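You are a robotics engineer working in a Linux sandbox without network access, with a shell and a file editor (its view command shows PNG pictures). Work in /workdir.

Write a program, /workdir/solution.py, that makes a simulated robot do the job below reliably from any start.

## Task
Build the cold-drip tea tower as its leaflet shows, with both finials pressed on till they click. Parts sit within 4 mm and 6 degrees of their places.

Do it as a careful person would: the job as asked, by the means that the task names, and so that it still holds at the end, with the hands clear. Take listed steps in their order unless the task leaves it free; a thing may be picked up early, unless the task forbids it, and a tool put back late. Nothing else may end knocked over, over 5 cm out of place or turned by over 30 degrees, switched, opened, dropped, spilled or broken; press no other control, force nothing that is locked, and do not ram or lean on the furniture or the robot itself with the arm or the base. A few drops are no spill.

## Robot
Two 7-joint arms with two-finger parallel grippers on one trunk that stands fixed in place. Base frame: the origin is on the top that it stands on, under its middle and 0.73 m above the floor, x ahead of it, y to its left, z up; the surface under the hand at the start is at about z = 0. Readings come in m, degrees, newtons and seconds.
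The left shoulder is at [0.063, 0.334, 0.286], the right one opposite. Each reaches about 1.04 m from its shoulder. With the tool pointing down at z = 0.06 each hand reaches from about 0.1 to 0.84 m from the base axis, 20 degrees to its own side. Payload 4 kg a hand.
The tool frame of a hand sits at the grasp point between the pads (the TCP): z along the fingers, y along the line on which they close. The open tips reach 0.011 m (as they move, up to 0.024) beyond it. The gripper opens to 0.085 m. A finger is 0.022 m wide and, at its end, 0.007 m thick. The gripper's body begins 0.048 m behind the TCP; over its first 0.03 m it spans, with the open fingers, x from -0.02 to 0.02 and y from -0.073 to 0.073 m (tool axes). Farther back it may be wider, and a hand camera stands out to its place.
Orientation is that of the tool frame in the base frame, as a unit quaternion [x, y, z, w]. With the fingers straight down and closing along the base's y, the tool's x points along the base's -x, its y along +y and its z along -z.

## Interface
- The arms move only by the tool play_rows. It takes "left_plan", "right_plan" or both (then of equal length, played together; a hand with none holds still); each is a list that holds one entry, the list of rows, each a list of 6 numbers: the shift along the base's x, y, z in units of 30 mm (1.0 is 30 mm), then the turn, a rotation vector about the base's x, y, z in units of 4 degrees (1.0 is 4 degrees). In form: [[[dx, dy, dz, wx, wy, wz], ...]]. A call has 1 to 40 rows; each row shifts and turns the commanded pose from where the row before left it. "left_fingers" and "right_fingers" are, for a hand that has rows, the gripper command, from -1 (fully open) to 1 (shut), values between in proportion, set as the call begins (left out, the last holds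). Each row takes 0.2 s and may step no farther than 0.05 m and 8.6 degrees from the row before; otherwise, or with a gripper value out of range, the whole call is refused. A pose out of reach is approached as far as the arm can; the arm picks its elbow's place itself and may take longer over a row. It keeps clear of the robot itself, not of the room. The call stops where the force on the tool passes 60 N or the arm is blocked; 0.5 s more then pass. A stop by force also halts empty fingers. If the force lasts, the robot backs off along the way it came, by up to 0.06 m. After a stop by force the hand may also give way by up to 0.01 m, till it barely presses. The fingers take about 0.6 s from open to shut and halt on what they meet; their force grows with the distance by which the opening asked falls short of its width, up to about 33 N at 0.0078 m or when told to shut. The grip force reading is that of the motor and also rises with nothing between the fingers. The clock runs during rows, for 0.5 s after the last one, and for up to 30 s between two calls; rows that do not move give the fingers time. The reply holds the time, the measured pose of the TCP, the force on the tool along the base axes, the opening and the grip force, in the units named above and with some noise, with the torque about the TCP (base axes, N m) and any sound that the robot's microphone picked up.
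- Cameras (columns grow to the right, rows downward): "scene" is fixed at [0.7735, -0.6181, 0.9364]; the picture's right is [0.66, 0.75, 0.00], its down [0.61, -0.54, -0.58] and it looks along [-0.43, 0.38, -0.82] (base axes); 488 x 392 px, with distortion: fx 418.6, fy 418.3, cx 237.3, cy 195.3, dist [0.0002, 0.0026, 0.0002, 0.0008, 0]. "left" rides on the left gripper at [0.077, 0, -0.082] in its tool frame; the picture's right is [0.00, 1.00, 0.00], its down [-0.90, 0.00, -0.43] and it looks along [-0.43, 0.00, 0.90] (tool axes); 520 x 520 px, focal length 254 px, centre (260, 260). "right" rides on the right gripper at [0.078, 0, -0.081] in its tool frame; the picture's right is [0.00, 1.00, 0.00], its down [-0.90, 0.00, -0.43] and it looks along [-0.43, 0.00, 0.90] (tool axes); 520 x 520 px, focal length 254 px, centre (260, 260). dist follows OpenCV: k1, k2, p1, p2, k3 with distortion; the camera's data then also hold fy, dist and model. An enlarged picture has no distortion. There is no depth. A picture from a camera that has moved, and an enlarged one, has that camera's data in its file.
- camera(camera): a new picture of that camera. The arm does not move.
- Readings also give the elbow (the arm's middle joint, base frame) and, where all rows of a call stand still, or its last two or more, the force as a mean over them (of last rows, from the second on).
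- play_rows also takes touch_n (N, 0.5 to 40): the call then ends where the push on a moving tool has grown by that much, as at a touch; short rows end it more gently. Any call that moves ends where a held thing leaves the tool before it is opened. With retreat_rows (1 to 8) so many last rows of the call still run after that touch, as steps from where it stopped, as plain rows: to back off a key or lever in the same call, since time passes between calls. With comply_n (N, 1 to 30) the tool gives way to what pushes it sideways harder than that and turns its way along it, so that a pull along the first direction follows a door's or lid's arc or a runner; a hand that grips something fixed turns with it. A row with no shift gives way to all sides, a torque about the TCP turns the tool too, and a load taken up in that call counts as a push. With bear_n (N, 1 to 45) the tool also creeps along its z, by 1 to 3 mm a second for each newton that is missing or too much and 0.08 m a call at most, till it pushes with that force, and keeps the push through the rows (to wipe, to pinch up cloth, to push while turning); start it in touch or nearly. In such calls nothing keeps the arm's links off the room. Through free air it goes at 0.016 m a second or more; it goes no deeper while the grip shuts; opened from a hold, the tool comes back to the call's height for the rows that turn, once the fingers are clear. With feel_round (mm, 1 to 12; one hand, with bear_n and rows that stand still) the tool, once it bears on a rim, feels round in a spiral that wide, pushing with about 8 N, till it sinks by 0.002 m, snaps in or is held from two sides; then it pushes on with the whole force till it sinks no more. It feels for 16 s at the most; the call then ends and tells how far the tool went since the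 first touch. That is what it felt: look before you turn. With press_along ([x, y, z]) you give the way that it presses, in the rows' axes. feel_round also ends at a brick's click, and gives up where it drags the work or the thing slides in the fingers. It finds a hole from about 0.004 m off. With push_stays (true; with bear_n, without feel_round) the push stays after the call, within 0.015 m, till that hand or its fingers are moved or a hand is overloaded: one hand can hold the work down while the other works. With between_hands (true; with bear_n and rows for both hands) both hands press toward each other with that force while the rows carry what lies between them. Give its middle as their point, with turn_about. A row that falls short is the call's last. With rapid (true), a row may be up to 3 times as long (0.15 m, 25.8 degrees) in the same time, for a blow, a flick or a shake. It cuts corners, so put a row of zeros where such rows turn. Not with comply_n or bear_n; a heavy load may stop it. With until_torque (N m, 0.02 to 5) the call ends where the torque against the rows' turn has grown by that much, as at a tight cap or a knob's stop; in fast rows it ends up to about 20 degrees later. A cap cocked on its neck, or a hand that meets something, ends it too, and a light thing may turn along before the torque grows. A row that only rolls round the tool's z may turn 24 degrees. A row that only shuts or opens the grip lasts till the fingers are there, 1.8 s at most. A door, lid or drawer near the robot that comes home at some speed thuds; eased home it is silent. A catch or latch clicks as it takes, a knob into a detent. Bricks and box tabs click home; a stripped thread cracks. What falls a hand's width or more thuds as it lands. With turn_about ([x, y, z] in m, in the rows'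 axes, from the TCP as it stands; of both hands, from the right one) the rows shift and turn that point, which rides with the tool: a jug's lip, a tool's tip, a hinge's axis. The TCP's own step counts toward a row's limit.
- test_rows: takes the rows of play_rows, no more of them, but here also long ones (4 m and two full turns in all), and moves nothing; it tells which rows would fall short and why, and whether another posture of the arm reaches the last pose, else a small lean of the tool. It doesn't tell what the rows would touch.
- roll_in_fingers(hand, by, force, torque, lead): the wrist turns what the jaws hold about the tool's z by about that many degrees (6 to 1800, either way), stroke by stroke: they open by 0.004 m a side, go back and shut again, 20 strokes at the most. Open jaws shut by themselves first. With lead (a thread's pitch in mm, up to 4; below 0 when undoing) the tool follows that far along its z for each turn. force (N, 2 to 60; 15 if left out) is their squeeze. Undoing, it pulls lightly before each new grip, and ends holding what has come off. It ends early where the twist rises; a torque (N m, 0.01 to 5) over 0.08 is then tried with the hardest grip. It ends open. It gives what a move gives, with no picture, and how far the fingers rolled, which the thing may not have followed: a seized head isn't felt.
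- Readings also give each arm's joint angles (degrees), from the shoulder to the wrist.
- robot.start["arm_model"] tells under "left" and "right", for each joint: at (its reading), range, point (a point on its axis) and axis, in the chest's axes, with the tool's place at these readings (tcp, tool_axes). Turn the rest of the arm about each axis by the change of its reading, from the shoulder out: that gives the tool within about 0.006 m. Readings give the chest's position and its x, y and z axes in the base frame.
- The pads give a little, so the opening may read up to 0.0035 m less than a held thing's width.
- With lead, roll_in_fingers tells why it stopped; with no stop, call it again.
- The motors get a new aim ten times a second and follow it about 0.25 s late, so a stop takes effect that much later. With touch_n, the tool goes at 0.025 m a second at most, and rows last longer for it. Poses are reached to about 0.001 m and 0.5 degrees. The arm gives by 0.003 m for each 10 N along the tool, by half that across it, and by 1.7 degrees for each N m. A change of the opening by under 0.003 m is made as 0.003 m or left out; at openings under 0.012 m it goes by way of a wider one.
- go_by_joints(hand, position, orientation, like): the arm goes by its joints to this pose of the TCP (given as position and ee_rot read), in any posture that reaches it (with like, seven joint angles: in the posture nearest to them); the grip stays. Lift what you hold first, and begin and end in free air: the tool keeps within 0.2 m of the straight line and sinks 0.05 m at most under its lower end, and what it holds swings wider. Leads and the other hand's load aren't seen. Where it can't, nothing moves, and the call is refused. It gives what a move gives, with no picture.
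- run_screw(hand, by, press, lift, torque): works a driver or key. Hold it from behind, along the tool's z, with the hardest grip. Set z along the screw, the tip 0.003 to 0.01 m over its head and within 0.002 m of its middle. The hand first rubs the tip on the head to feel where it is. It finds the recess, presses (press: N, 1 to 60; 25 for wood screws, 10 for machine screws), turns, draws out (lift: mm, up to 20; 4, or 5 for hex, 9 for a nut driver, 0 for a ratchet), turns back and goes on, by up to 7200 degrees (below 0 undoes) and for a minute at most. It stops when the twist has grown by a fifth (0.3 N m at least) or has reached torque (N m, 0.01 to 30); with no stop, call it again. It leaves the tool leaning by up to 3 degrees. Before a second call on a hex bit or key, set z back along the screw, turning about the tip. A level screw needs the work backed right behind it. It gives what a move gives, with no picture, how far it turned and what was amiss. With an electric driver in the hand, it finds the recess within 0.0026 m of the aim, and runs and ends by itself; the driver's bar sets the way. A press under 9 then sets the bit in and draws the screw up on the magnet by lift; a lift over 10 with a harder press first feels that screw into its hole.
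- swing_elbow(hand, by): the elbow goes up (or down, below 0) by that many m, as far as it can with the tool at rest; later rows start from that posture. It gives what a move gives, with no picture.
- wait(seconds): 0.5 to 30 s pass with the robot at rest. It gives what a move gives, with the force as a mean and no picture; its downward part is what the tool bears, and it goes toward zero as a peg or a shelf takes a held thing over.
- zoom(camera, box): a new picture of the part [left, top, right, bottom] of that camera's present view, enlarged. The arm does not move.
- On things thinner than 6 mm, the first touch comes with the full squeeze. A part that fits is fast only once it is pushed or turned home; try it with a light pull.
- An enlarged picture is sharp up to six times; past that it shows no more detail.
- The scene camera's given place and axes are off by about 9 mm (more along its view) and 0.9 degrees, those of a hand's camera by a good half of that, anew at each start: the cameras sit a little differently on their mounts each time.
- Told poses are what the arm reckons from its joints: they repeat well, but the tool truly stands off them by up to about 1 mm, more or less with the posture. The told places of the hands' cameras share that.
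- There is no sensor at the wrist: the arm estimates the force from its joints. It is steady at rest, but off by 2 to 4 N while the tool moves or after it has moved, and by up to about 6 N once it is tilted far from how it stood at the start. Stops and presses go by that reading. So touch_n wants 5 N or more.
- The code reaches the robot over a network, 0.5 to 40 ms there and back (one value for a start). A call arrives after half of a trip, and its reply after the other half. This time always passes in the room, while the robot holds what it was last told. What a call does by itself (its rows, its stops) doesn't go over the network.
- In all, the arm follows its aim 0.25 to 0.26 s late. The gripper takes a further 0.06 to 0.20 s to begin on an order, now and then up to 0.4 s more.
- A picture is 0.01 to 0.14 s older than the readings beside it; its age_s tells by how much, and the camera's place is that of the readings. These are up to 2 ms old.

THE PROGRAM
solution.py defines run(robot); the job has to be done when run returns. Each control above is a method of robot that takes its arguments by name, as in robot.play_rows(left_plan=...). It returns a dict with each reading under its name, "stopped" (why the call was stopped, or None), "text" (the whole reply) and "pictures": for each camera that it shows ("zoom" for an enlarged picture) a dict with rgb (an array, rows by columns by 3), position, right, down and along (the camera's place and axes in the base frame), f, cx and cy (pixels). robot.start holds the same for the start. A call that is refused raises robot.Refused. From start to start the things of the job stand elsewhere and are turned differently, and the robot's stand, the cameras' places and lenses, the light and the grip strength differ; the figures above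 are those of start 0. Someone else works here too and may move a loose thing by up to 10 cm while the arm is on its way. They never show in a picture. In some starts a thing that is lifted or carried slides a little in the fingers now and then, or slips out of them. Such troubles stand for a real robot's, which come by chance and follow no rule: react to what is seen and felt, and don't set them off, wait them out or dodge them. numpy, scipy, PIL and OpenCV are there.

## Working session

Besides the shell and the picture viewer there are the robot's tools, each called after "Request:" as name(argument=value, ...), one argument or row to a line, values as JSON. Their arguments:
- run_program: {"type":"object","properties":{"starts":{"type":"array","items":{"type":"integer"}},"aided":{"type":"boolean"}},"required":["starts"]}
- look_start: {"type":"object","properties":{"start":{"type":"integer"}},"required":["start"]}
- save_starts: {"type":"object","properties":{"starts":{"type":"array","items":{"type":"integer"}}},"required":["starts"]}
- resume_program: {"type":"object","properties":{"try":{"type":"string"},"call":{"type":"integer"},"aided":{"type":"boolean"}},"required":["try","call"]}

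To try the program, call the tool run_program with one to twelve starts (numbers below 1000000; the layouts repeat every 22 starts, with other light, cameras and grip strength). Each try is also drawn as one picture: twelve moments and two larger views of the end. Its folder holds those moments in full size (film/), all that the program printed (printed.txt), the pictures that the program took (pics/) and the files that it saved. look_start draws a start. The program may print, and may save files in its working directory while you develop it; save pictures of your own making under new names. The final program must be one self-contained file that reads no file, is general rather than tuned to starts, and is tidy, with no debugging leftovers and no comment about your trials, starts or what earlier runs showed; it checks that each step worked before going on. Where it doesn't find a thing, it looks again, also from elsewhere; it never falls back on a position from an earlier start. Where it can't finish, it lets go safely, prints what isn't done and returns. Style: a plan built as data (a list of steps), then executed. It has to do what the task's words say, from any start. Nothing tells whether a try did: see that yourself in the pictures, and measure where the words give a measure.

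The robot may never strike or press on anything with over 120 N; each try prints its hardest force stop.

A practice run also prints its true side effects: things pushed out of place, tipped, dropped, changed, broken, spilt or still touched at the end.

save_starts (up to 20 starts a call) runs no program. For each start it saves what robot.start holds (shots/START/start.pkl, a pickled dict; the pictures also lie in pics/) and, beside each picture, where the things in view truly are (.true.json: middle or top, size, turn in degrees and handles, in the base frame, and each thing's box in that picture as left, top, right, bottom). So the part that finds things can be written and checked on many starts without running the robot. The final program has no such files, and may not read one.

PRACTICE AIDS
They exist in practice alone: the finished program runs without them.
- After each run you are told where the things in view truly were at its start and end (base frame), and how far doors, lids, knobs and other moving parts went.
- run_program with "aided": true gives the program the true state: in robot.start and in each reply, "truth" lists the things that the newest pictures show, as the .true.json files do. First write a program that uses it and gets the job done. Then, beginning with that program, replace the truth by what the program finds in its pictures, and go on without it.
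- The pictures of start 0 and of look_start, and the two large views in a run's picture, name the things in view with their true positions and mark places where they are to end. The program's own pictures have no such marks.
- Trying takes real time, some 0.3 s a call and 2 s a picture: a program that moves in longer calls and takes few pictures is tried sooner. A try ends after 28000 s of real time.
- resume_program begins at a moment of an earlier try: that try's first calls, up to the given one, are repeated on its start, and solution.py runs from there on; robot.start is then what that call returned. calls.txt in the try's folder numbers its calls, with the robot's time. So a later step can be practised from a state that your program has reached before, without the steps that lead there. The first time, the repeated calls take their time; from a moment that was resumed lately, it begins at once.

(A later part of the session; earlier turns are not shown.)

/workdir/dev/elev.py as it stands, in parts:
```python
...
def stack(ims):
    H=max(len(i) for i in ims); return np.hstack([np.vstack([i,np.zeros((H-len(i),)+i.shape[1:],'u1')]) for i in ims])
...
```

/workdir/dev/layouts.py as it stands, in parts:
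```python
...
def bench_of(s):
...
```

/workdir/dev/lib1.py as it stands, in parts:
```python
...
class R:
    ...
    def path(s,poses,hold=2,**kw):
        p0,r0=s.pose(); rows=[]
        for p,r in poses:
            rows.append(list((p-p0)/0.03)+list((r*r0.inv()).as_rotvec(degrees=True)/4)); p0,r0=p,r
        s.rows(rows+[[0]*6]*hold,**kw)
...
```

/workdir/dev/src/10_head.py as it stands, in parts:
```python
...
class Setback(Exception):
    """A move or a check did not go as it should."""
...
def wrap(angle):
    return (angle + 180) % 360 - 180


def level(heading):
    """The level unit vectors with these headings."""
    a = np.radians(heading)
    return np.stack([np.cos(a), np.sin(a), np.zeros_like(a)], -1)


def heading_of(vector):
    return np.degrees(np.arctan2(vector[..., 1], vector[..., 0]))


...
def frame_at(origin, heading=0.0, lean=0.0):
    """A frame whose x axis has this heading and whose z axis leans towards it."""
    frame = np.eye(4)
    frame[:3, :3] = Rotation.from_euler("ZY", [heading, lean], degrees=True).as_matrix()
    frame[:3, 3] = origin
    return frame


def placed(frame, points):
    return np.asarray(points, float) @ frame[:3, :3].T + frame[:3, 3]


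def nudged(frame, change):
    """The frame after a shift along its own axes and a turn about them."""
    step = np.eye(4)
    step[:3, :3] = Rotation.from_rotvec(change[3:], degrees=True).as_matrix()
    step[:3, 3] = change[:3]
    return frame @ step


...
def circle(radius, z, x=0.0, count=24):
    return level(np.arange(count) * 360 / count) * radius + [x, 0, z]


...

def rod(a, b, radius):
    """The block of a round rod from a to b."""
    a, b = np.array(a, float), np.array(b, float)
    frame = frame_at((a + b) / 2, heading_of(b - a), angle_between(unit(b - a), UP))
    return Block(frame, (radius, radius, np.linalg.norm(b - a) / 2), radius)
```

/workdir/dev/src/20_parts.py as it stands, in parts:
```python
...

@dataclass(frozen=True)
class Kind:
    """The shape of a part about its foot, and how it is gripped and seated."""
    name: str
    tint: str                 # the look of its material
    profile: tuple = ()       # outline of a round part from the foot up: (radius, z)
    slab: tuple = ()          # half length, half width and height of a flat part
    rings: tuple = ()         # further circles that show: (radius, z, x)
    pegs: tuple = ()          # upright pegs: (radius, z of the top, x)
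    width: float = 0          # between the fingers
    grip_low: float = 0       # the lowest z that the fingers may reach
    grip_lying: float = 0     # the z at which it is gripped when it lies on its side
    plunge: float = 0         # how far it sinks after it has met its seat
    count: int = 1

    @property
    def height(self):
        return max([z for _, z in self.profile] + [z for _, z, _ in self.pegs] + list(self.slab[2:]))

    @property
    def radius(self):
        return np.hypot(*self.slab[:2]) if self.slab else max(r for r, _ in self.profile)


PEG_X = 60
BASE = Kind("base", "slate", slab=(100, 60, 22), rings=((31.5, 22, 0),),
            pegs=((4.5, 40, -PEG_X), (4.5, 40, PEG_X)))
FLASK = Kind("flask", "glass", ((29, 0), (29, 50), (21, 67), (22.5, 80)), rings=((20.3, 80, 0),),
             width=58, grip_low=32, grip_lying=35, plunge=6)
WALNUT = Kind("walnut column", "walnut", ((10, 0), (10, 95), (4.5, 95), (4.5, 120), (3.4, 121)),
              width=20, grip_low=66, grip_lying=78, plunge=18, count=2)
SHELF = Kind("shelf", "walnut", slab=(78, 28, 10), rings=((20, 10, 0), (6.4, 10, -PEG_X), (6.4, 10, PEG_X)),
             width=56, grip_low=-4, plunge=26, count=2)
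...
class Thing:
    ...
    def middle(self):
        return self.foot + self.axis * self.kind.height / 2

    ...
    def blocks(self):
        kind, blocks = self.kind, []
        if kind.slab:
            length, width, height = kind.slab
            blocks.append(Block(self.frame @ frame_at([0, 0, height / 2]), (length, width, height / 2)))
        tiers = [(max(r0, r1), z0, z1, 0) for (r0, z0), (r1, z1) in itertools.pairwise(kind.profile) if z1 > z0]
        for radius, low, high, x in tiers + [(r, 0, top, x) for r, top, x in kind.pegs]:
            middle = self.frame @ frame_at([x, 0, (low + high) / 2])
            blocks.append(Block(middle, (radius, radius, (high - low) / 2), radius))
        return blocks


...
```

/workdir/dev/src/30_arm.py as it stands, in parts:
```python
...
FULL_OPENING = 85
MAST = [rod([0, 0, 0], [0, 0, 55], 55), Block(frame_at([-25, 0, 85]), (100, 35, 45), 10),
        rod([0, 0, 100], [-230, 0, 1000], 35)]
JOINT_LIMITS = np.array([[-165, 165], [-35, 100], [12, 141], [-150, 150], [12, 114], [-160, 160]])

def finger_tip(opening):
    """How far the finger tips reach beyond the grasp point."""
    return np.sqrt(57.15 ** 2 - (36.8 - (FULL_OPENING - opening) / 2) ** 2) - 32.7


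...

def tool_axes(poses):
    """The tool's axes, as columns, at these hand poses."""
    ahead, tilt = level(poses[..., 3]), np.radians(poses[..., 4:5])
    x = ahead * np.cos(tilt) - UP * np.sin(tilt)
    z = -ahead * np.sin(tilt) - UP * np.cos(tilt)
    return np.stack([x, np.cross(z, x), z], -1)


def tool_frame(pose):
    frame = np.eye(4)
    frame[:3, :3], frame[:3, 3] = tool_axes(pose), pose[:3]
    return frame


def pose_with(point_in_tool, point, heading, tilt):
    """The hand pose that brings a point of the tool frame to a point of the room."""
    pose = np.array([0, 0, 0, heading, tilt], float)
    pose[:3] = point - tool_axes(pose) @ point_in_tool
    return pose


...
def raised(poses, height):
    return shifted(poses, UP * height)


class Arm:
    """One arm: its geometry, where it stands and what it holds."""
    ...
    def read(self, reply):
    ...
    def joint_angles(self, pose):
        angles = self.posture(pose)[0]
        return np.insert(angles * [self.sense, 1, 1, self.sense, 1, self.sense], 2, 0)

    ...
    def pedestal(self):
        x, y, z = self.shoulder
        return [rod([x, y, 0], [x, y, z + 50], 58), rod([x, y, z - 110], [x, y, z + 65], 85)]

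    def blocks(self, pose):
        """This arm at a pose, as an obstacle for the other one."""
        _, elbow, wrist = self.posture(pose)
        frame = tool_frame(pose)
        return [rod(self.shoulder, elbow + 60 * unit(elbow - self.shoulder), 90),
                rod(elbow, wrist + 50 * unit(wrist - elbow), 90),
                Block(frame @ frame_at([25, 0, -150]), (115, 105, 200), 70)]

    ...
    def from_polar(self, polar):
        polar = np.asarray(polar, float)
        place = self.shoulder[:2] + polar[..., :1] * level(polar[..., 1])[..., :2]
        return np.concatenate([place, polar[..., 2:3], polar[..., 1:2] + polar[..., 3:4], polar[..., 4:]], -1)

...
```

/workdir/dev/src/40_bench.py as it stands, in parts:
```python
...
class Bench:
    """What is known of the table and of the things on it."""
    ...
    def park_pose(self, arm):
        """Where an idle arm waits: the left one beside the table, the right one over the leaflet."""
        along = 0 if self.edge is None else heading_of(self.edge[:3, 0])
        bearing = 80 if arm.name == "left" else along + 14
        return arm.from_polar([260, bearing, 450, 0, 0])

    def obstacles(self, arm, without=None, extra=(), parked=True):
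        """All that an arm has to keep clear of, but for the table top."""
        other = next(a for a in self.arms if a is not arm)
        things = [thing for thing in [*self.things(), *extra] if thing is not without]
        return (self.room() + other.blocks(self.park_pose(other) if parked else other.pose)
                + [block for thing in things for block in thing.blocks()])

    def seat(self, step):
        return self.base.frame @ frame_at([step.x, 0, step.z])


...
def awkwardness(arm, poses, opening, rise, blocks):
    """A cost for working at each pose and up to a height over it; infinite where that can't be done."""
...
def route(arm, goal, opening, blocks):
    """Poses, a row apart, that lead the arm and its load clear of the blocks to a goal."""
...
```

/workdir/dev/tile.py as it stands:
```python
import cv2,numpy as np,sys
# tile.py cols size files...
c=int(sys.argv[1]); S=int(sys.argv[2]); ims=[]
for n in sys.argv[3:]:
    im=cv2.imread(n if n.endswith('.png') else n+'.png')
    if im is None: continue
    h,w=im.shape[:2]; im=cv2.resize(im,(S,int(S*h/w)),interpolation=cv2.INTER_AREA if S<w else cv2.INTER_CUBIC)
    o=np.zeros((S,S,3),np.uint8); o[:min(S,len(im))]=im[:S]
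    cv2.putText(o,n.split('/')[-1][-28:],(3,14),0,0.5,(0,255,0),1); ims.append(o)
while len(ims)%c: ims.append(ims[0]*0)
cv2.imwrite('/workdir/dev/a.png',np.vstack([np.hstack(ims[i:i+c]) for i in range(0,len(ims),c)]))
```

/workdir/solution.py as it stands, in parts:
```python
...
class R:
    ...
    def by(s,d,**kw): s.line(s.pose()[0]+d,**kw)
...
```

View /workdir/dev/a.png

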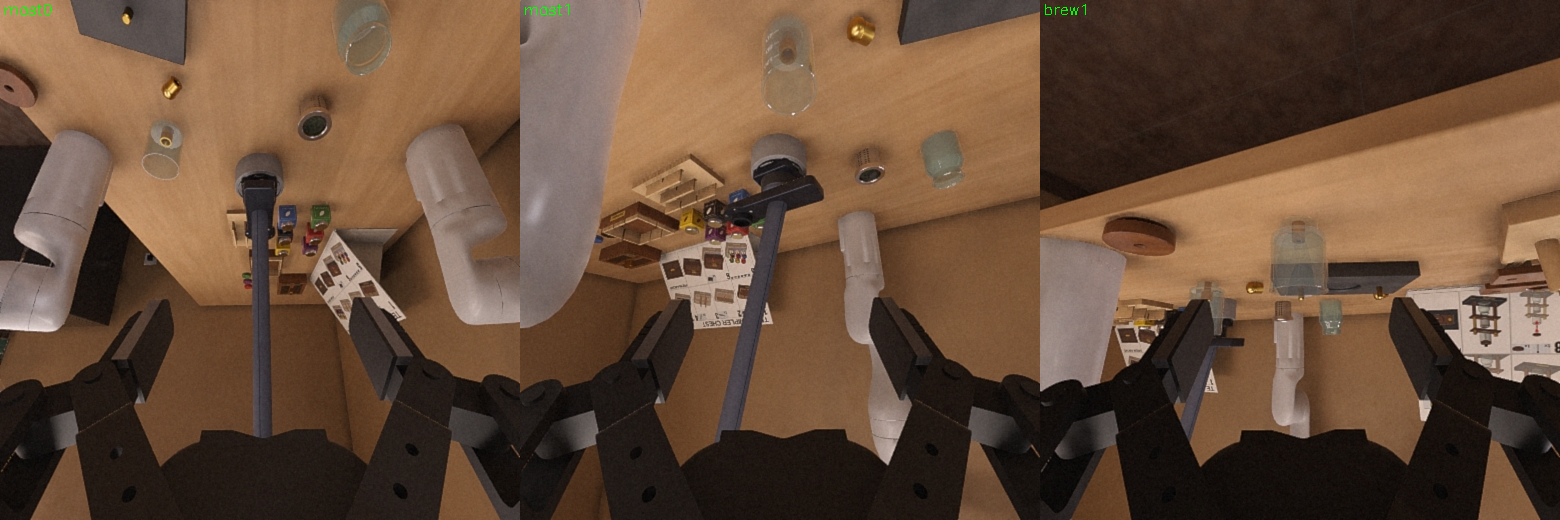

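View /workdir/dev/b.png

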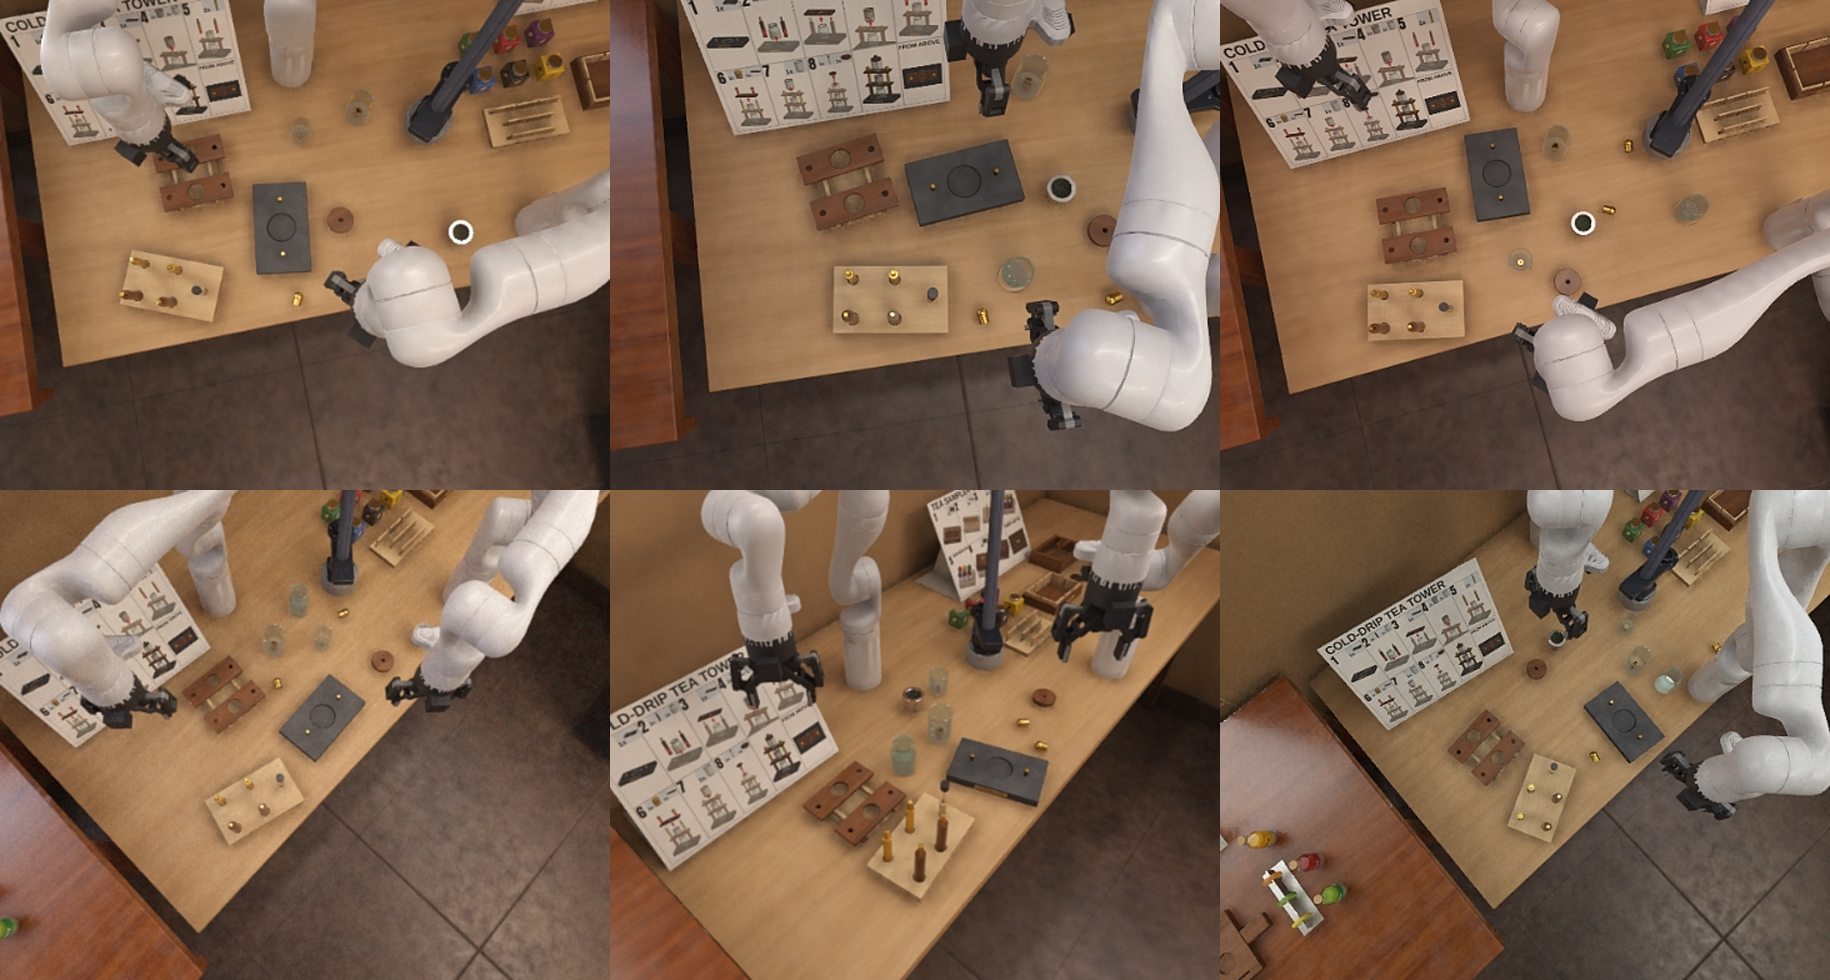

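```bash
cd /workdir; df -h . | tail -1; cat > dev/t1.py <<'E'
import sys; sys.path.insert(0,'/workdir/dev')
from layouts import *
def anyg(thing):
    kind, tip = thing.kind, finger_tip(thing.kind.width); poses=[]
    for dh in range(0,360,15):
      for tilt in (0,-15,15,-30,30,-42,45,-55,58):
        aside = np.clip(tilt / 7.5, -4, 4)
        cosine, side_drop = np.cos(np.radians(tilt)), (11 - abs(aside)) * abs(np.sin(np.radians(tilt)))
        point = thing.foot + thing.axis * kind.grip_lying
        depth = min((point[2] - 2 - side_drop) / cosine, 15)
        poses.append(pose_with([aside, 0, tip - depth], point, heading_of(thing.axis)+dh, tilt))
    return np.array(poses)
for s,i in ((5,0),(6,1),(13,0),(16,1),(19,0),(21,1)):
    b=bench_of(s); f=[t for t in b.loose if t.kind is FINIAL][i]
    for st in PLAN[:9]:
        c=[t for t in b.loose if t.kind is st.kind]
        if c: b.loose.remove(c[0])
        b.built[st]=Thing(st.kind,b.seat(st))
    print('==',s,f.middle.round(),heading_of(f.axis).round())
    for arm in b.arms:
        P=anyg(f); c=awkwardness(arm,P,44,50,b.obstacles(arm,f))
        print('  ',arm.name[0],' '.join('%d/%d:%.1f'%(wrap(P[k,3]-heading_of(f.axis)),P[k,4],c[k]) for k in np.argsort(c)[:14] if np.isfinite(c[k])))
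for s in range(22):
    st=pickle.load(open(f'/workdir/shots/{s}/start.pkl','rb')); print(s,np.round(st['left_position'],2),np.round(st['right_position'],2),st['left_ee_rot'],st['right_ee_rot'],np.round(st['right_joint angles']))
E
python dev/t1.py
```

```text
/dev/vda        252G  1.6G   80G   2% /
== 5 [170. 247.  11.] -154.0
   l 45/45:2.5 -180/45:2.8 -165/45:3.0 165/30:4.8 30/45:6.8
   r 165/15:2.0 -180/30:2.0 165/30:2.1 150/15:2.2 -165/30:2.5 -15/-30:3.0 -180/15:3.1 0/-30:3.1 -15/-42:3.2 15/30:3.9 30/30:3.9 30/45:5.2 15/-30:5.4 -150/-30:8.9
== 6 [184. 268.  11.] 168.0
   l -180/45:2.0 -165/45:2.1 -150/45:2.1 105/45:2.3 -135/45:2.3 165/30:2.6 90/45:2.7 -120/45:2.7 -180/30:2.7 -165/30:3.0 -150/30:4.0 75/45:5.5
   r -165/30:2.0 -150/15:2.0 -180/45:2.0 -180/30:2.0 -165/15:2.0 165/30:2.1 -150/30:2.1 -180/15:2.1 -165/45:2.2 165/15:2.3 -135/15:2.4 150/15:2.4 60/45:2.6 135/15:2.7
== 13 [152. 323.  11.] 16.0
   l -15/45:2.2 -30/45:2.2 0/45:2.2 -45/45:2.2 15/45:2.3 -60/45:2.4 30/45:2.7 45/45:4.2 -90/45:5.6
   r -60/45:2.0 -45/45:2.0 -30/45:2.1 -30/30:2.2 -15/30:2.2 -45/30:2.5 135/-55:2.9 150/-55:2.9 -60/30:3.1 -90/45:4.1 -75/30:5.1
== 16 [ 57. -63.  11.] -145.0
   l 90/15:6.6
   r 
== 19 [107.   9.  11.] 113.0
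   l -120/30:1.9 -105/30:2.0 -135/30:3.0 -90/30:3.1 -150/45:4.7 -150/30:6.9 60/-30:7.5 75/-30:8.1 -75/30:8.9 -75/15:9.1 45/-30:9.2
   r -105/30:1.8 -120/30:1.9 -90/30:2.7 -135/30:3.3 -150/45:5.2 60/-30:6.5 75/-30:6.5 90/-30:6.9 -75/30:7.3 45/-30:7.3 -150/30:7.5 -75/15:7.9
== 21 [-48. 277.  11.] 72.0
   l 60/45:2.9 120/30:3.6 165/30:5.2
   r -135/45:3.7
0 [0.46 0.   0.37] [ 0.46 -0.59  0.26] [0.0, 1.0, 0.0, 0.0] [0.0, 1.0, 0.0, 0.0] [ -19.   26.   22.   82.  -10.   74. -138.]
1 [0.49 0.49 0.27] [ 0.37 -0.06  0.31] [0.0, 1.0, 0.0, 0.0] [0.0, 1.0, 0.0, 0.0] [ 31.  15. -12.  89.   3.  76. 136.]
2 [0.45 0.45 0.34] [ 0.37 -0.05  0.3 ] [0.0, 1.0, 0.0, 0.0] [0.0, 1.0, 0.001, -0.001] [ 34.  17. -11.  88.   3.  75. 135.]
3 [ 0.54 -0.09  0.28] [ 0.4  -0.49  0.33] [0.0, 1.0, 0.0, 0.0] [0.0, 1.0, 0.0, 0.0] [   6.    9.   37.   94.   -6.   79. -148.]
4 [0.54 0.07 0.3 ] [ 0.37 -0.27  0.35] [-0.001, 1.0, 0.0, 0.001] [0.0, 1.0, 0.0, 0.0] [118. -30.  72.  99.  29.  91. 132.]
5 [0.43 0.34 0.28] [ 0.37 -0.03  0.31] [0.0, 1.0, 0.0, 0.001] [0.0, 1.0, 0.0, 0.0] [ 39.  18.  -6.  86.   2.  77. 135.]
6 [0.44 0.44 0.32] [ 0.38 -0.02  0.3 ] [0.001, 1.0, 0.001, -0.001] [0.0, 1.0, 0.0, 0.0] [ 42.  19.  -3.  84.   1.  76. 134.]
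7 [ 0.45 -0.07  0.37] [ 0.44 -0.49  0.26] [0.0, 1.0, -0.001, 0.001] [0.001, 1.0, 0.0, 0.0] [  12.   20.   47.   96.  -16.   70. -141.]
8 [0.35 0.42 0.35] [0.37 0.03 0.27] [0.0, 1.0, 0.0, 0.0] [0.001, 1.0, -0.001, 0.0] [ 48.  25.  -1.  82.   0.  74. 131.]
9 [ 0.46 -0.04  0.37] [ 0.39 -0.44  0.33] [0.001, 1.0, -0.001, 0.0] [-0.002, 1.0, -0.002, 0.001] [  51.   20.   94.   98.  -20.   84. -135.]
10 [0.45 0.07 0.37] [ 0.42 -0.35  0.29] [0.0, 1.0, 0.0, 0.0] [0.0, 1.0, 0.0, 0.0] [-58.  41. -98.  99.  41.  88. 136.]
11 [ 0.46 -0.    0.37] [ 0.49 -0.48  0.34] [0.0, 1.0, 0.0, 0.0] [-0.001, 1.0, -0.001, 0.0] [  13.   24.   51.   77.  -18.   87. -143.]
12 [ 0.46 -0.03  0.37] [ 0.45 -0.5   0.36] [0.0, 1.0, 0.0, 0.0] [0.0, 1.0, -0.001, 0.001] [  12.   20.   54.   80.  -16.   88. -140.]
13 [0.36 0.4  0.33] [0.38 0.02 0.34] [0.001, 1.0, 0.0, 0.001] [0.0, 1.0, -0.001, 0.0] [ 48.  22.   0.  72.   0.  86. 132.]
14 [0.46 0.01 0.37] [ 0.41 -0.51  0.31] [-0.001, 1.0, 0.0, 0.001] [0.0, 1.0, -0.001, 0.001] [   9.   15.   47.   93.  -11.   77. -141.]
15 [0.46 0.06 0.36] [ 0.45 -0.46  0.29] [0.0, 1.0, 0.0, 0.0] [0.0, 1.0, 0.0, 0.001] [  25.   22.   62.   94.  -20.   76. -140.]
16 [ 0.54 -0.01  0.28] [ 0.36 -0.51  0.36] [0.0, 1.0, 0.0, 0.0] [0.0, 1.0, 0.0, 0.0] [  -9.    5.   26.   91.   -2.   84. -145.]
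17 [0.4  0.37 0.33] [ 0.37 -0.03  0.28] [0.0, 1.0, -0.001, 0.0] [0.001, 1.0, 0.0, 0.0] [ 38.  19.  -6.  89.   2.  73. 135.]
18 [0.46 0.01 0.37] [ 0.53 -0.43  0.28] [0.0, 1.0, 0.0, 0.0] [0.0, 1.0, -0.001, 0.0] [  24.   34.   64.   82.  -31.   82. -140.]
19 [0.45 0.11 0.26] [ 0.48 -0.41  0.32] [0.0, 1.0, 0.0, 0.001] [0.0, 1.0, 0.0, 0.0] [  36.   28.   74.   86.  -27.   86. -141.]
20 [0.27 0.74 0.28] [0.38 0.01 0.32] [-0.001, 1.0, 0.0, -0.001] [0.001, 1.0, 0.0, -0.001] [ 46.  22.  -2.  76.   1.  82. 132.]
21 [0.41 0.43 0.29] [0.38 0.02 0.36] [0.001, 1.0, 0.0, 0.001] [0.001, 1.0, 0.0, 0.0] [ 48.  22.   0.  70.  -0.  88. 133.]
```

```bash
cd /workdir; python - <<'E'
import pickle,numpy as np,cv2,json
st=pickle.load(open('shots/0/start.pkl','rb')); p=st['pictures']['scene']
R=np.stack([p['right'],p['down'],p['along']],1); o=np.array(p['position'])
def hit(u,v,z):
    d=R@[(u-p['cx'])/p['f'],(v-p['cy'])/p['f'],1]; q=o+d*(z-o[2])/d[2]; return q.round(3), round((q[0]+q[1])*.707,3), round((q[0]-q[1])*.707,3)
for uv in [(392,175),(470,195),(385,100)]: print(hit(*uv,-0.73))
d=pickle.load(open('runs/006_start1/flask0z.pkl','rb')); print({k:v for k,v in d.items() if k not in('truth','tool')})
d=pickle.load(open('runs/006_start1/flask0.pkl','rb')); print({k:v for k,v in d.items() if k not in('truth','tool')})
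print({k:v for k,v in st['pictures']['right'].items() if k!='rgb'})
a=cv2.imread('runs/006_start1/rack1.png'); b=cv2.imread('runs/006_start1/rack1z.png'); dz=pickle.load(open('runs/006_start1/rack1z.pkl','rb')); d=pickle.load(open('runs/006_start1/rack1.pkl','rb'))
k=dz['f']/d['f']; print(k,dz['cx'],dz['cy'])
g=lambda x:cv2.GaussianBlur(cv2.cvtColor(x,cv2.COLOR_BGR2GRAY).astype('f'),(0,0),1.5)
for off in (0,0.5):
    u=(np.arange(520)+off-dz['cx'])/k+d['cx']-off; v=(np.arange(520)+off-dz['cy'])/k+d['cy']-off
    w=cv2.remap(a,*[x.astype('f') for x in np.meshgrid(u,v)],cv2.INTER_CUBIC)
    M=np.eye(2,3,dtype='f'); cv2.findTransformECC(g(w),g(b),M,cv2.MOTION_TRANSLATION); print(off,M[:,2], w.mean((0,1)),b.mean((0,1)))
E
cp shots/0/pics/000_scene.png dev/a.png; python dev/tile.py 3 500 shots/{0,20,1}/pics/000_left.png shots/{0,20,8}/pics/000_scene.png
```

```text
(array([ 0.308,  0.831, -0.73 ]), np.float64(0.805), np.float64(-0.369))
(array([ 0.635,  1.015, -0.73 ]), np.float64(1.167), np.float64(-0.269))
(array([-0.056,  1.254, -0.73 ]), np.float64(0.847), np.float64(-0.927))
{'position': array([0.3655, 0.0686, 0.1632]), 'right': array([ 0.8654, -0.5009,  0.0054]), 'down': array([-0.251 , -0.4244,  0.87  ]), 'along': array([-0.4336, -0.7543, -0.493 ]), 'f': 635.4, 'cx': 260.0, 'cy': 260.0, 'age_s': 0.03}
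{'position': array([0.3655, 0.0686, 0.1632]), 'right': array([ 0.8654, -0.5009,  0.0054]), 'down': array([-0.251 , -0.4243,  0.87  ]), 'along': array([-0.4336, -0.7543, -0.493 ]), 'f': 254.2, 'cx': 260.0, 'cy': 260.0, 'age_s': 0.033}
{'position': array([ 0.3848, -0.5936,  0.3445]), 'right': array([ 2.e-04,  1.e+00, -3.e-04]), 'down': array([ 0.9024, -0.    ,  0.431 ]), 'along': array([ 4.310e-01, -3.000e-04, -9.024e-01]), 'f': 254.2, 'cx': 260.0, 'cy': 260.0, 'age_s': 0.047}
2.0 260.0 260.0
0 [0.466145   0.43110427] [ 88.94507766 111.36037722 141.94065089] [ 71.73174556  90.9910503  117.85059172]
0.5 [-0.03108466 -0.07123069] [ 88.95947855 111.39922707 141.99818047] [ 71.73174556  90.9910503  117.85059172]
```

View /workdir/dev/a.png

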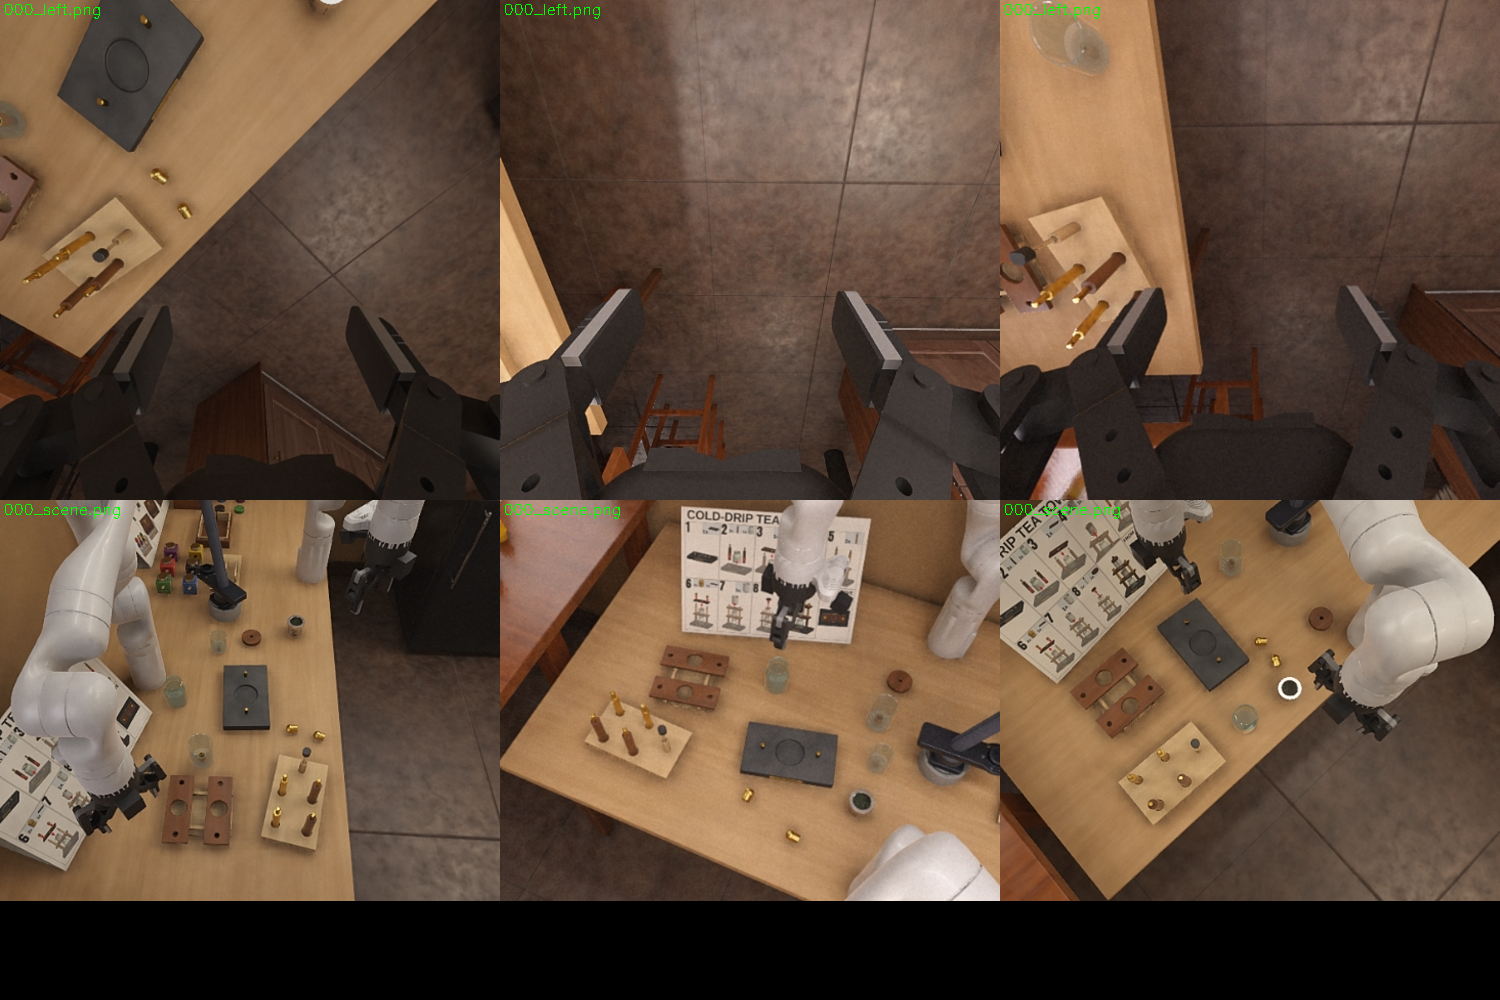

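```bash
cd /workdir; python - <<'E'
p='dev/src/10_head.py'; s=open(p).read()
old=s[s.index('@dataclass\nclass Block:'):s.index('def rod(')]
new='''@dataclass
class Block:
    """A box, or a cylinder along z, about the origin of its frame."""
    frame: np.ndarray
    half: tuple
    round: bool = False

    def distance(self, points):
        """How far each point is from the block; negative inside."""
        local = within(self.frame, points)
        x, y, z = np.moveaxis(np.abs(local) - self.half, -1, 0)
        if self.round:
            side = np.hypot(local[..., 0], local[..., 1]) - self.half[0]
        else:
            side = np.hypot(np.maximum(x, 0), np.maximum(y, 0)) + np.minimum(np.maximum(x, y), 0)
        return np.hypot(np.maximum(side, 0), np.maximum(z, 0)) + np.minimum(np.maximum(side, z), 0)

    def hides(self, eye, points, margin=0.0):
        """Whether the block, grown by a margin, stands between the eye and each point."""
        start, half = within(self.frame, eye), np.add(self.half, margin)
        ray = within(self.frame, points) - start + 1e-9
        enter, leave = (-np.sign(ray) * half - start) / ray, (np.sign(ray) * half - start) / ray
        enter, leave = enter.max(-1), leave.min(-1)
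        if self.round:
            flat = (ray[..., :2] ** 2).sum(-1)
            nearest = -ray[..., :2] @ start[:2] / flat
            chord = np.sqrt(np.maximum(nearest ** 2 + (half[0] ** 2 - start[:2] @ start[:2]) / flat, 0))
            enter, leave = np.maximum(enter, nearest - chord), np.minimum(leave, nearest + chord)
        return np.maximum(enter, 0) < np.minimum(leave, 1)


'''
s=s.replace(old,new)
s=s.replace("return Block(frame, (radius, radius, np.linalg.norm(b - a) / 2), radius)","return Block(frame, (radius, radius, np.linalg.norm(b - a) / 2), True)")
s=s.replace('''def nudged(frame, change):''','''def within(frame, points):
    return (points - frame[:3, 3]) @ frame[:3, :3]


def nudged(frame, change):''')
s=s.replace('''def rod(a, b''','''def box(frame, middle, half):
    return Block(frame @ frame_at(middle), half)


def rod(a, b''')
open(p,'w').write(s)
p='dev/src/20_parts.py'; s=open(p).read()
s=s.replace("(radius, radius, (high - low) / 2), radius))","(radius, radius, (high - low) / 2), True))")
open(p,'w').write(s)
p='dev/src/30_arm.py'; s=open(p).read()
s=s.replace("Block(frame_at([-25, 0, 85]), (100, 35, 45), 10)","Block(frame_at([-25, 0, 85]), (100, 35, 45))")
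s=s.replace("Block(frame @ frame_at([25, 0, -150]), (115, 105, 200), 70)]","rod(placed(frame, [25, 0, 50]), placed(frame, [25, 0, -350]), 115)]")
s=s.replace('''def tool_axes(poses):''','''def finger_blocks(tool, opening):
    """The fingers and the palm, as they stand in the way of the hand's camera."""
    tip, pad = finger_tip(opening), opening / 2
    blocks = [box(tool, [0, 0, -100], (38, 80, 28))]
    for side in (-1, 1):
        root, knuckle = np.array([0, side * 12.7, -84]), np.array([0, side * (pad + 7), tip - 51])
        link = rod(root, knuckle, 6.5)
        blocks += [box(tool, [0, side * (pad + 3.7), tip - 19], (11, 3.7, 19)),
                   box(tool, [0, side * (pad + 10), tip - 34], (13.5, 7, 25)),
                   box(tool, [0, side * (pad + 30), tip - 72], (15, 23, 30)),
                   Block(tool @ link.frame, (6.5, 20, link.half[2] + 6))]
    return blocks


def tool_axes(poses):''')
open(p,'w').write(s)
E
cat > dev/src/50_view.py <<'E'

# ---------------------------------------------------------------- pictures

class View:
    """A picture from a hand's camera, with the place of that hand."""

    def __init__(self, picture, arm):
        self.arm, self.tool = arm, arm.frame
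        self.fingers = finger_blocks(arm.frame, arm.opening)
        self.rgb = np.asarray(picture["rgb"])
        self.focal, self.centre = picture["f"], np.array([picture["cx"], picture["cy"]]) - 0.5
        self.told = np.eye(4)
        self.told[:3, :3] = Rotation.from_matrix(
            np.column_stack([picture["right"], picture["down"], picture["along"]])).as_matrix()
        self.told[:3, 3] = 1000 * np.array(picture["position"])

    @property
    def frame(self):
        return nudged(self.told, self.arm.mount)

    @property
    def eye(self):
        return self.frame[:3, 3]

    def project(self, points):
        local = within(self.frame, points)
        return local[..., :2] / np.maximum(local[..., 2:], 1) * self.focal + self.centre

    def shows(self, pixels, margin=0):
        return ((pixels > margin) & (pixels < np.array(self.rgb.shape[1::-1]) - 1 - margin)).all(-1)
E
cat > dev/ov.py <<'E'
import sys,glob,pickle,json,time; sys.path.insert(0,'/workdir/dev')
from layouts import *
def corners(b):
    if b.round: P=np.vstack([circle(b.half[0],z,count=32) for z in (-b.half[2],b.half[2])])
    else: P=np.array(list(itertools.product(*[(-h,h) for h in b.half])))
    return placed(b.frame,P)
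def draw_blocks(v,im,blocks,col=(0,255,0),k=1):
    for b in blocks:
        P=corners(b); P=P[within(v.frame,P)[:,2]>3]
        if len(P)<3: continue
        uv=np.clip((v.project(P)+0.5)*k-0.5,-3000,3000)
        cv2.polylines(im,[cv2.convexHull((uv*16).astype(np.int32))],True,col,1,cv2.LINE_AA,4)
def old_view(name,st,mount):
    d=pickle.load(open(name+'.pkl','rb')); h='left' if 'left_position' in d['tool'] else 'right'
    a=Arm(h,st); a.read(d['tool']); a.mount=mount; d['rgb']=cv2.imread(name+'.png')[:,:,::-1]; v=View(d,a); v.truth=d['truth']; return v
def sheet(ims,c,fn='/workdir/dev/a.png'):
    ims=list(ims)
    while len(ims)%c: ims.append(ims[0]*0)
    cv2.imwrite(fn,np.vstack([np.hstack(ims[i:i+c]) for i in range(0,len(ims),c)]))
E
cat > dev/t1.py <<'E'
from ov import *
st=pickle.load(open('/workdir/shots/1/start.pkl','rb')); x=np.load('/workdir/runs/006_start1/cal.npy'); m=np.r_[x[:3]*1000,np.degrees(x[3:6])]; print(m)
ims=[]
for n in ['006_start1/base0','007_start1/walnut_a_h','007_start1/brew_h','010_start1/lid_h']:
    v=old_view('/workdir/runs/'+n,st,m); im=np.clip(v.rgb[:,:,::-1]*1.6,0,255).astype('u1').copy(); draw_blocks(v,im,v.fingers); ims.append(im)
for n in ['006_start1/mast0','006_start1/mast1']:
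    v=old_view('/workdir/runs/'+n,st,m); im=cv2.resize(v.rgb[:,:,::-1],None,fx=2,fy=2,interpolation=cv2.INTER_CUBIC); draw_blocks(v,im,MAST+Arm('left',st).pedestal()+Arm('right',st).pedestal(),k=2); ims.append(im[150:670,260:780])
sheet(ims,3)
E
cd dev; python t1.py
```

```text
[-0.26648048  4.51797287 -3.83381562 -0.37979743  0.11622261  0.58870702]
```

View /workdir/dev/a.png

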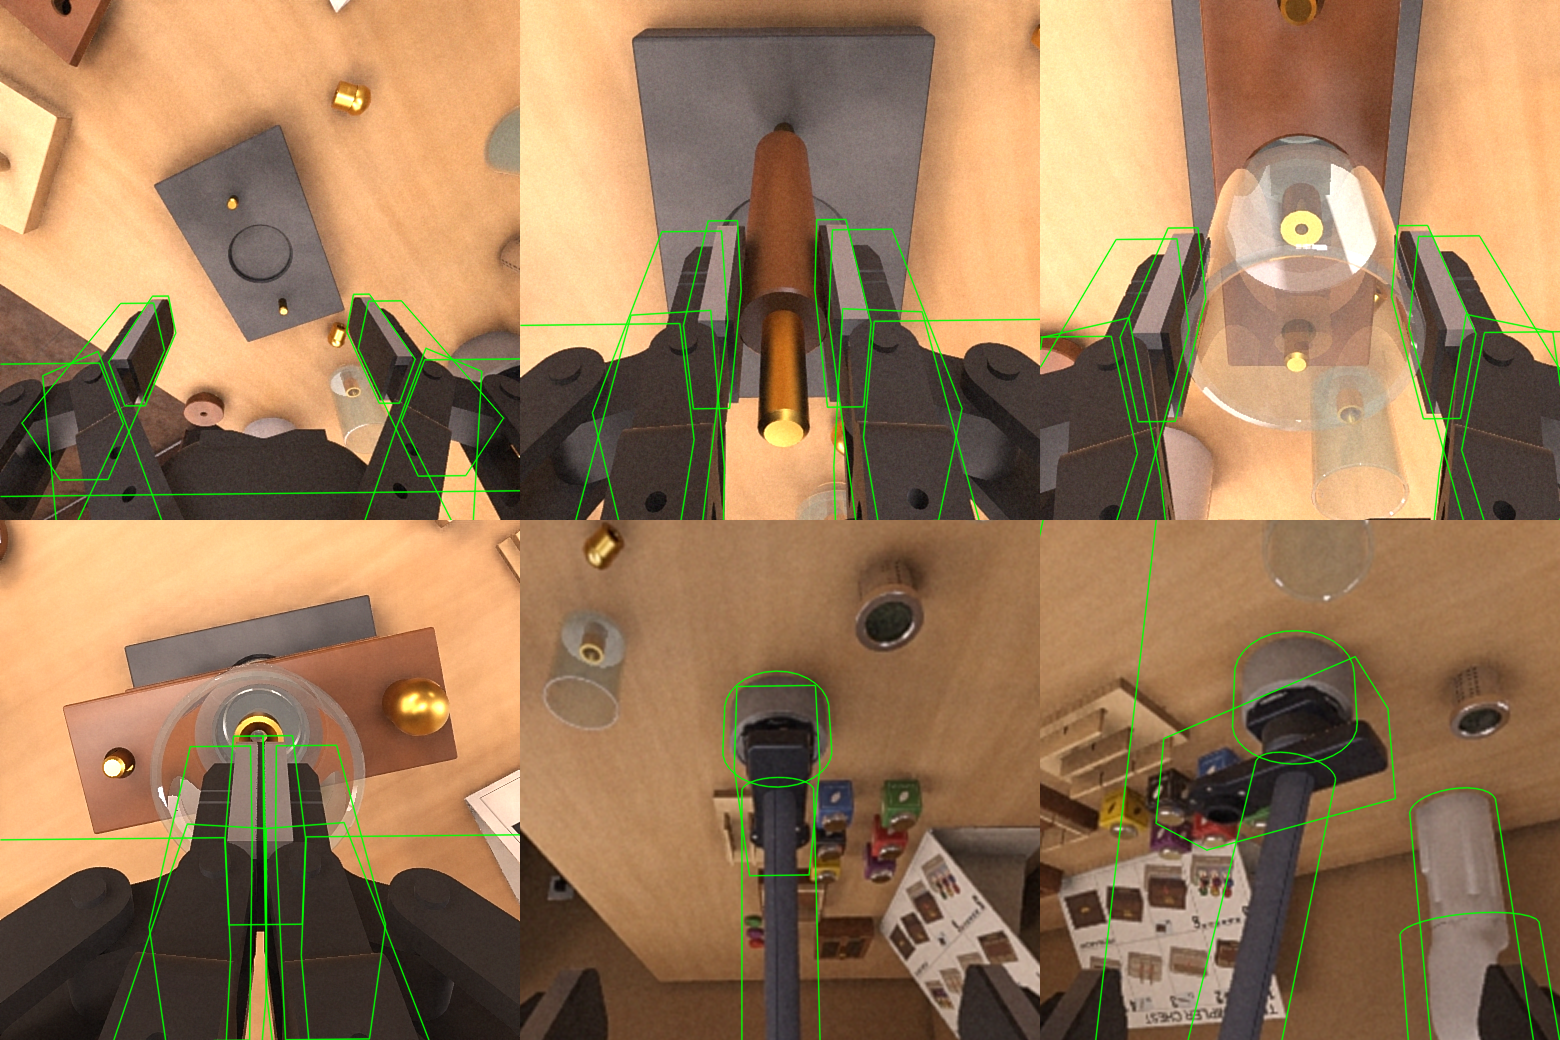

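```bash
cd /workdir; python - <<'E'
p='dev/src/30_arm.py'; s=open(p).read()
s=s.replace("box(tool, [0, 0, -100], (38, 80, 28))","box(tool, [0, 0, -90], (38, 80, 38))")
old=s[s.index("MAST = "):s.index("JOINT_LIMITS")]
s=s.replace(old,'''MAST = [rod([0, 0, 0], [0, 0, 60], 52), box(np.eye(4), [0, 0, 75], (48, 32, 25)),
        box(np.eye(4), [-25, 0, 108], (100, 30, 22)), rod([0, 0, 100], [-230, 0, 1000], 26)]
''')
open(p,'w').write(s)
E
cat > dev/src/60_rig.py <<'E'

# ---------------------------------------------------------------- the robot's controls

class Rig:
    """The robot's controls in this program's units; it keeps the arms' readings up to date."""

    def __init__(self, robot):
        self.robot = robot
        self.arms = [Arm(name, robot.start) for name in ("left", "right")]

    def call(self, control, **arguments):
        try:
            reply = getattr(self.robot, control)(**arguments)
        except self.robot.Refused as refusal:
            raise Setback(f"{control} was refused: {refusal}") from refusal
        for arm in self.arms:
            if arm.name + "_position" in reply:
                arm.read(reply)
        return reply

    def picture(self, arm, around=None):
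        """A picture from a hand's camera, enlarged to just hold the points around, if given."""
        if around is None:
            return View(self.call("camera", camera=arm.name)["pictures"][arm.name], arm)
        pixels = np.clip(arm.lens.project(around), 0, PICTURE_SIZE)
        low, high = pixels.min(0), pixels.max(0)
        size = np.clip((high - low).max(), PICTURE_SIZE / 6, PICTURE_SIZE)
        corner = np.clip((low + high - size) / 2, 0, PICTURE_SIZE - size)
        window = np.floor(corner).astype(int).tolist() + (np.floor(corner) + int(size)).astype(int).tolist()
        return View(self.call("zoom", camera=arm.name, box=window)["pictures"]["zoom"], arm)

    def play(self, arm, poses, opening=None, **options):
        """Play one row for each pose, forty to a call, till a call is stopped."""
        frames = np.array([arm.frame] + [tool_frame(pose) for pose in poses])
        turns = Rotation.from_matrix(frames[1:, :3, :3] @ frames[:-1, :3, :3].transpose(0, 2, 1))
        rows = np.hstack([np.diff(frames[:, :3, 3], axis=0) / 30, turns.as_rotvec(degrees=True) / 4])
        if opening is not None:
            options[arm.name + "_fingers"] = float(1 - 2 * opening / FULL_OPENING)
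        for first in range(0, len(rows), 40):
            reply = self.call("play_rows", **{arm.name + "_plan": [rows[first:first + 40].tolist()]}, **options)
            if reply["stopped"] or "out of reach" in reply["text"]:
                break
        return reply

    def line(self, arm, goal, stride=30, **options):
        """Go straight to a pose near by."""
        start = arm.pose
        change = goal - start
        change[3] = wrap(change[3])
        rows = int(max(np.linalg.norm(change[:3]) / stride, np.linalg.norm(change[3:]) / 7)) + 1
        return self.play(arm, start + change * np.arange(1, rows + 1)[:, None] / rows, **options)

    def fingers(self, arm, opening):
        self.call("play_rows", **{arm.name + "_plan": [[[0] * 6]],
                                  arm.name + "_fingers": float(1 - 2 * opening / FULL_OPENING)})

    def unfold(self, arm, pose):
        """Go to a pose by the joints, into the posture with the elbow up."""
        self.call("go_by_joints", hand=arm.name, position=(pose[:3] / 1000).tolist(),
                  orientation=Rotation.from_matrix(tool_axes(pose)).as_quat().tolist(),
                  like=arm.joint_angles(pose).tolist())
E
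cat > dev/rec.py <<'E'

import pickle as _pk, time as _tm
class _Rec:
    def __init__(s,robot): s._r=robot; s.start=robot.start; s.Refused=robot.Refused; s.log=[]; s.n=0; s.t0=_tm.time()
    def __getattr__(s,name):
        def f(**kw):
            try: r=getattr(s._r,name)(**kw)
            except s.Refused as e:
                s.log.append((name,kw,str(e))); raise
            q=dict(r); q['pictures']={k:{**p,'rgb':cv2.imencode('.png',np.ascontiguousarray(p['rgb']))[1]} for k,p in r.get('pictures',{}).items()}
            s.log.append((name,kw,q)); return r
        return f
    def save(s): _pk.dump((s.start,s.log),open('log.pkl','wb'))
E
cat > dev/survey_tail.py <<'E'
PICTURE_SIZE=520
def overlook(bench, arm, point, distances=(470, 400), tilts=(0, -15, 15, -30)):
    bearing = heading_of(point - arm.shoulder)
    poses = np.array([pose_with([70, 0, d - 82], point, bearing + turn, tilt) for d in distances for tilt in tilts for turn in (0, -45, 45, -90, 90)])
    cost = awkwardness(arm, poses, 85, 0, bench.obstacles(arm)) + (poses[:, 4] / 30) ** 2 + (400 - poses[:,2]) / 100
    return poses[cost.argmin()], cost.min()
def run(robot):
    robot=_Rec(robot)
    try:
        rig=Rig(robot); bench=Bench(rig.arms); L,R=rig.arms
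        def go(arm,goal):
            r=rig.play(arm,route(arm,goal,arm.opening,bench.obstacles(arm,parked=False)))
            e=np.linalg.norm(arm.pose[:3]-goal[:3]); q=r[arm.name+'_joint angles']
            if e>2 or r['stopped'] or abs(q[2])>25: print('go',arm.name,goal.round(),'err',e.round(1),r['stopped'],q,[l for l in r['text'].split('\n') if 'reach' in l])
        for arm in rig.arms:
            if arm.pose[2]<340: rig.line(arm,raised(arm.pose,340-arm.pose[2]))
        for arm in rig.arms:
            rig.unfold(arm,bench.park_pose(arm)); print(arm.name,robot.log[-1][2]['time'],robot.log[-1][2][arm.name+'_joint angles'],robot.log[-1][2]['stopped'])
        rig.picture(R)
        go(L,L.from_polar([300,-20,450,0,0])); rig.picture(L)
        T=[t for _,_,r in robot.log for t in r.get('truth',[])]+robot.start['truth']
        get=lambda n:[t for t in T if t['name']==n][0]
        a=0 if get('walnut column')['centre'][1]>0 else -45
        bench.edge=frame_at(level(a+90)*390,a); t=get('leaflet'); h=t['yaw']+90
        bench.leaflet=frame_at(np.array(t['centre'])*[1000,1000,0]-level(h)*96.5,h)
        b=get('tower base'); base=frame_at(np.array(b['centre'])*[1000,1000,0],b['yaw'])
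        go(R,bench.park_pose(R))
        for arm in rig.arms:
            for u,v in [(80,-220),(120,-560),(330,-520),(330,-190),(560,-260),(560,-520)]:
                pose,c=overlook(bench,arm,placed(bench.edge,[u,v,0]))
                if c<6:
                    go(arm,pose); rig.picture(arm)
                else: print('skip',arm.name,u,v,c)
            robot.log.append(('calib',arm.name,{}))
            bearing=heading_of(base[:3,3]-arm.shoulder)
            for turn,tilt,d in [(-110,0,230),(-50,-25,200),(0,0,330),(0,10,190),(50,25,220),(110,0,230)]:
                P=np.array([pose_with([55,0,d-82+up],base[:3,3],bearing+turn*k,tilt*m) for k in (1,.7) for m in (1,.5,-1) for up in (0,60)])
                c=awkwardness(arm,P,85,0,bench.obstacles(arm)+[Block(frame_at([0,0,0]),(2000,2000,130))]*0+[bl for t in T if t['name'] in ('walnut column','drip flask','tall water glass','brass column','drip needle','short brew glass') for bl in [rod(np.array(t['centre'])*[1000,1000,0],np.array(t['centre'])*[1000,1000,2000],40)]])+np.arange(len(P))*.3
                if np.isfinite(c.min()):
                    pose=P[c.argmin()]; pose=raised(pose,max(0,150-pose[2])); go(arm,pose); rig.picture(arm)
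                    rig.call('zoom',camera=arm.name,box=[110,40,410,340])
            go(arm,bench.park_pose(arm)); robot.log.append(('parked',arm.name,{}))
        print('time',robot.log[-2][2]['time'],'real',round(_tm.time()-robot.t0))
    finally: robot.save()
E
cat dev/src/[1-6]*.py dev/rec.py dev/survey_tail.py > solution.py; python -c "import solution"
```

```text
(no output)
```

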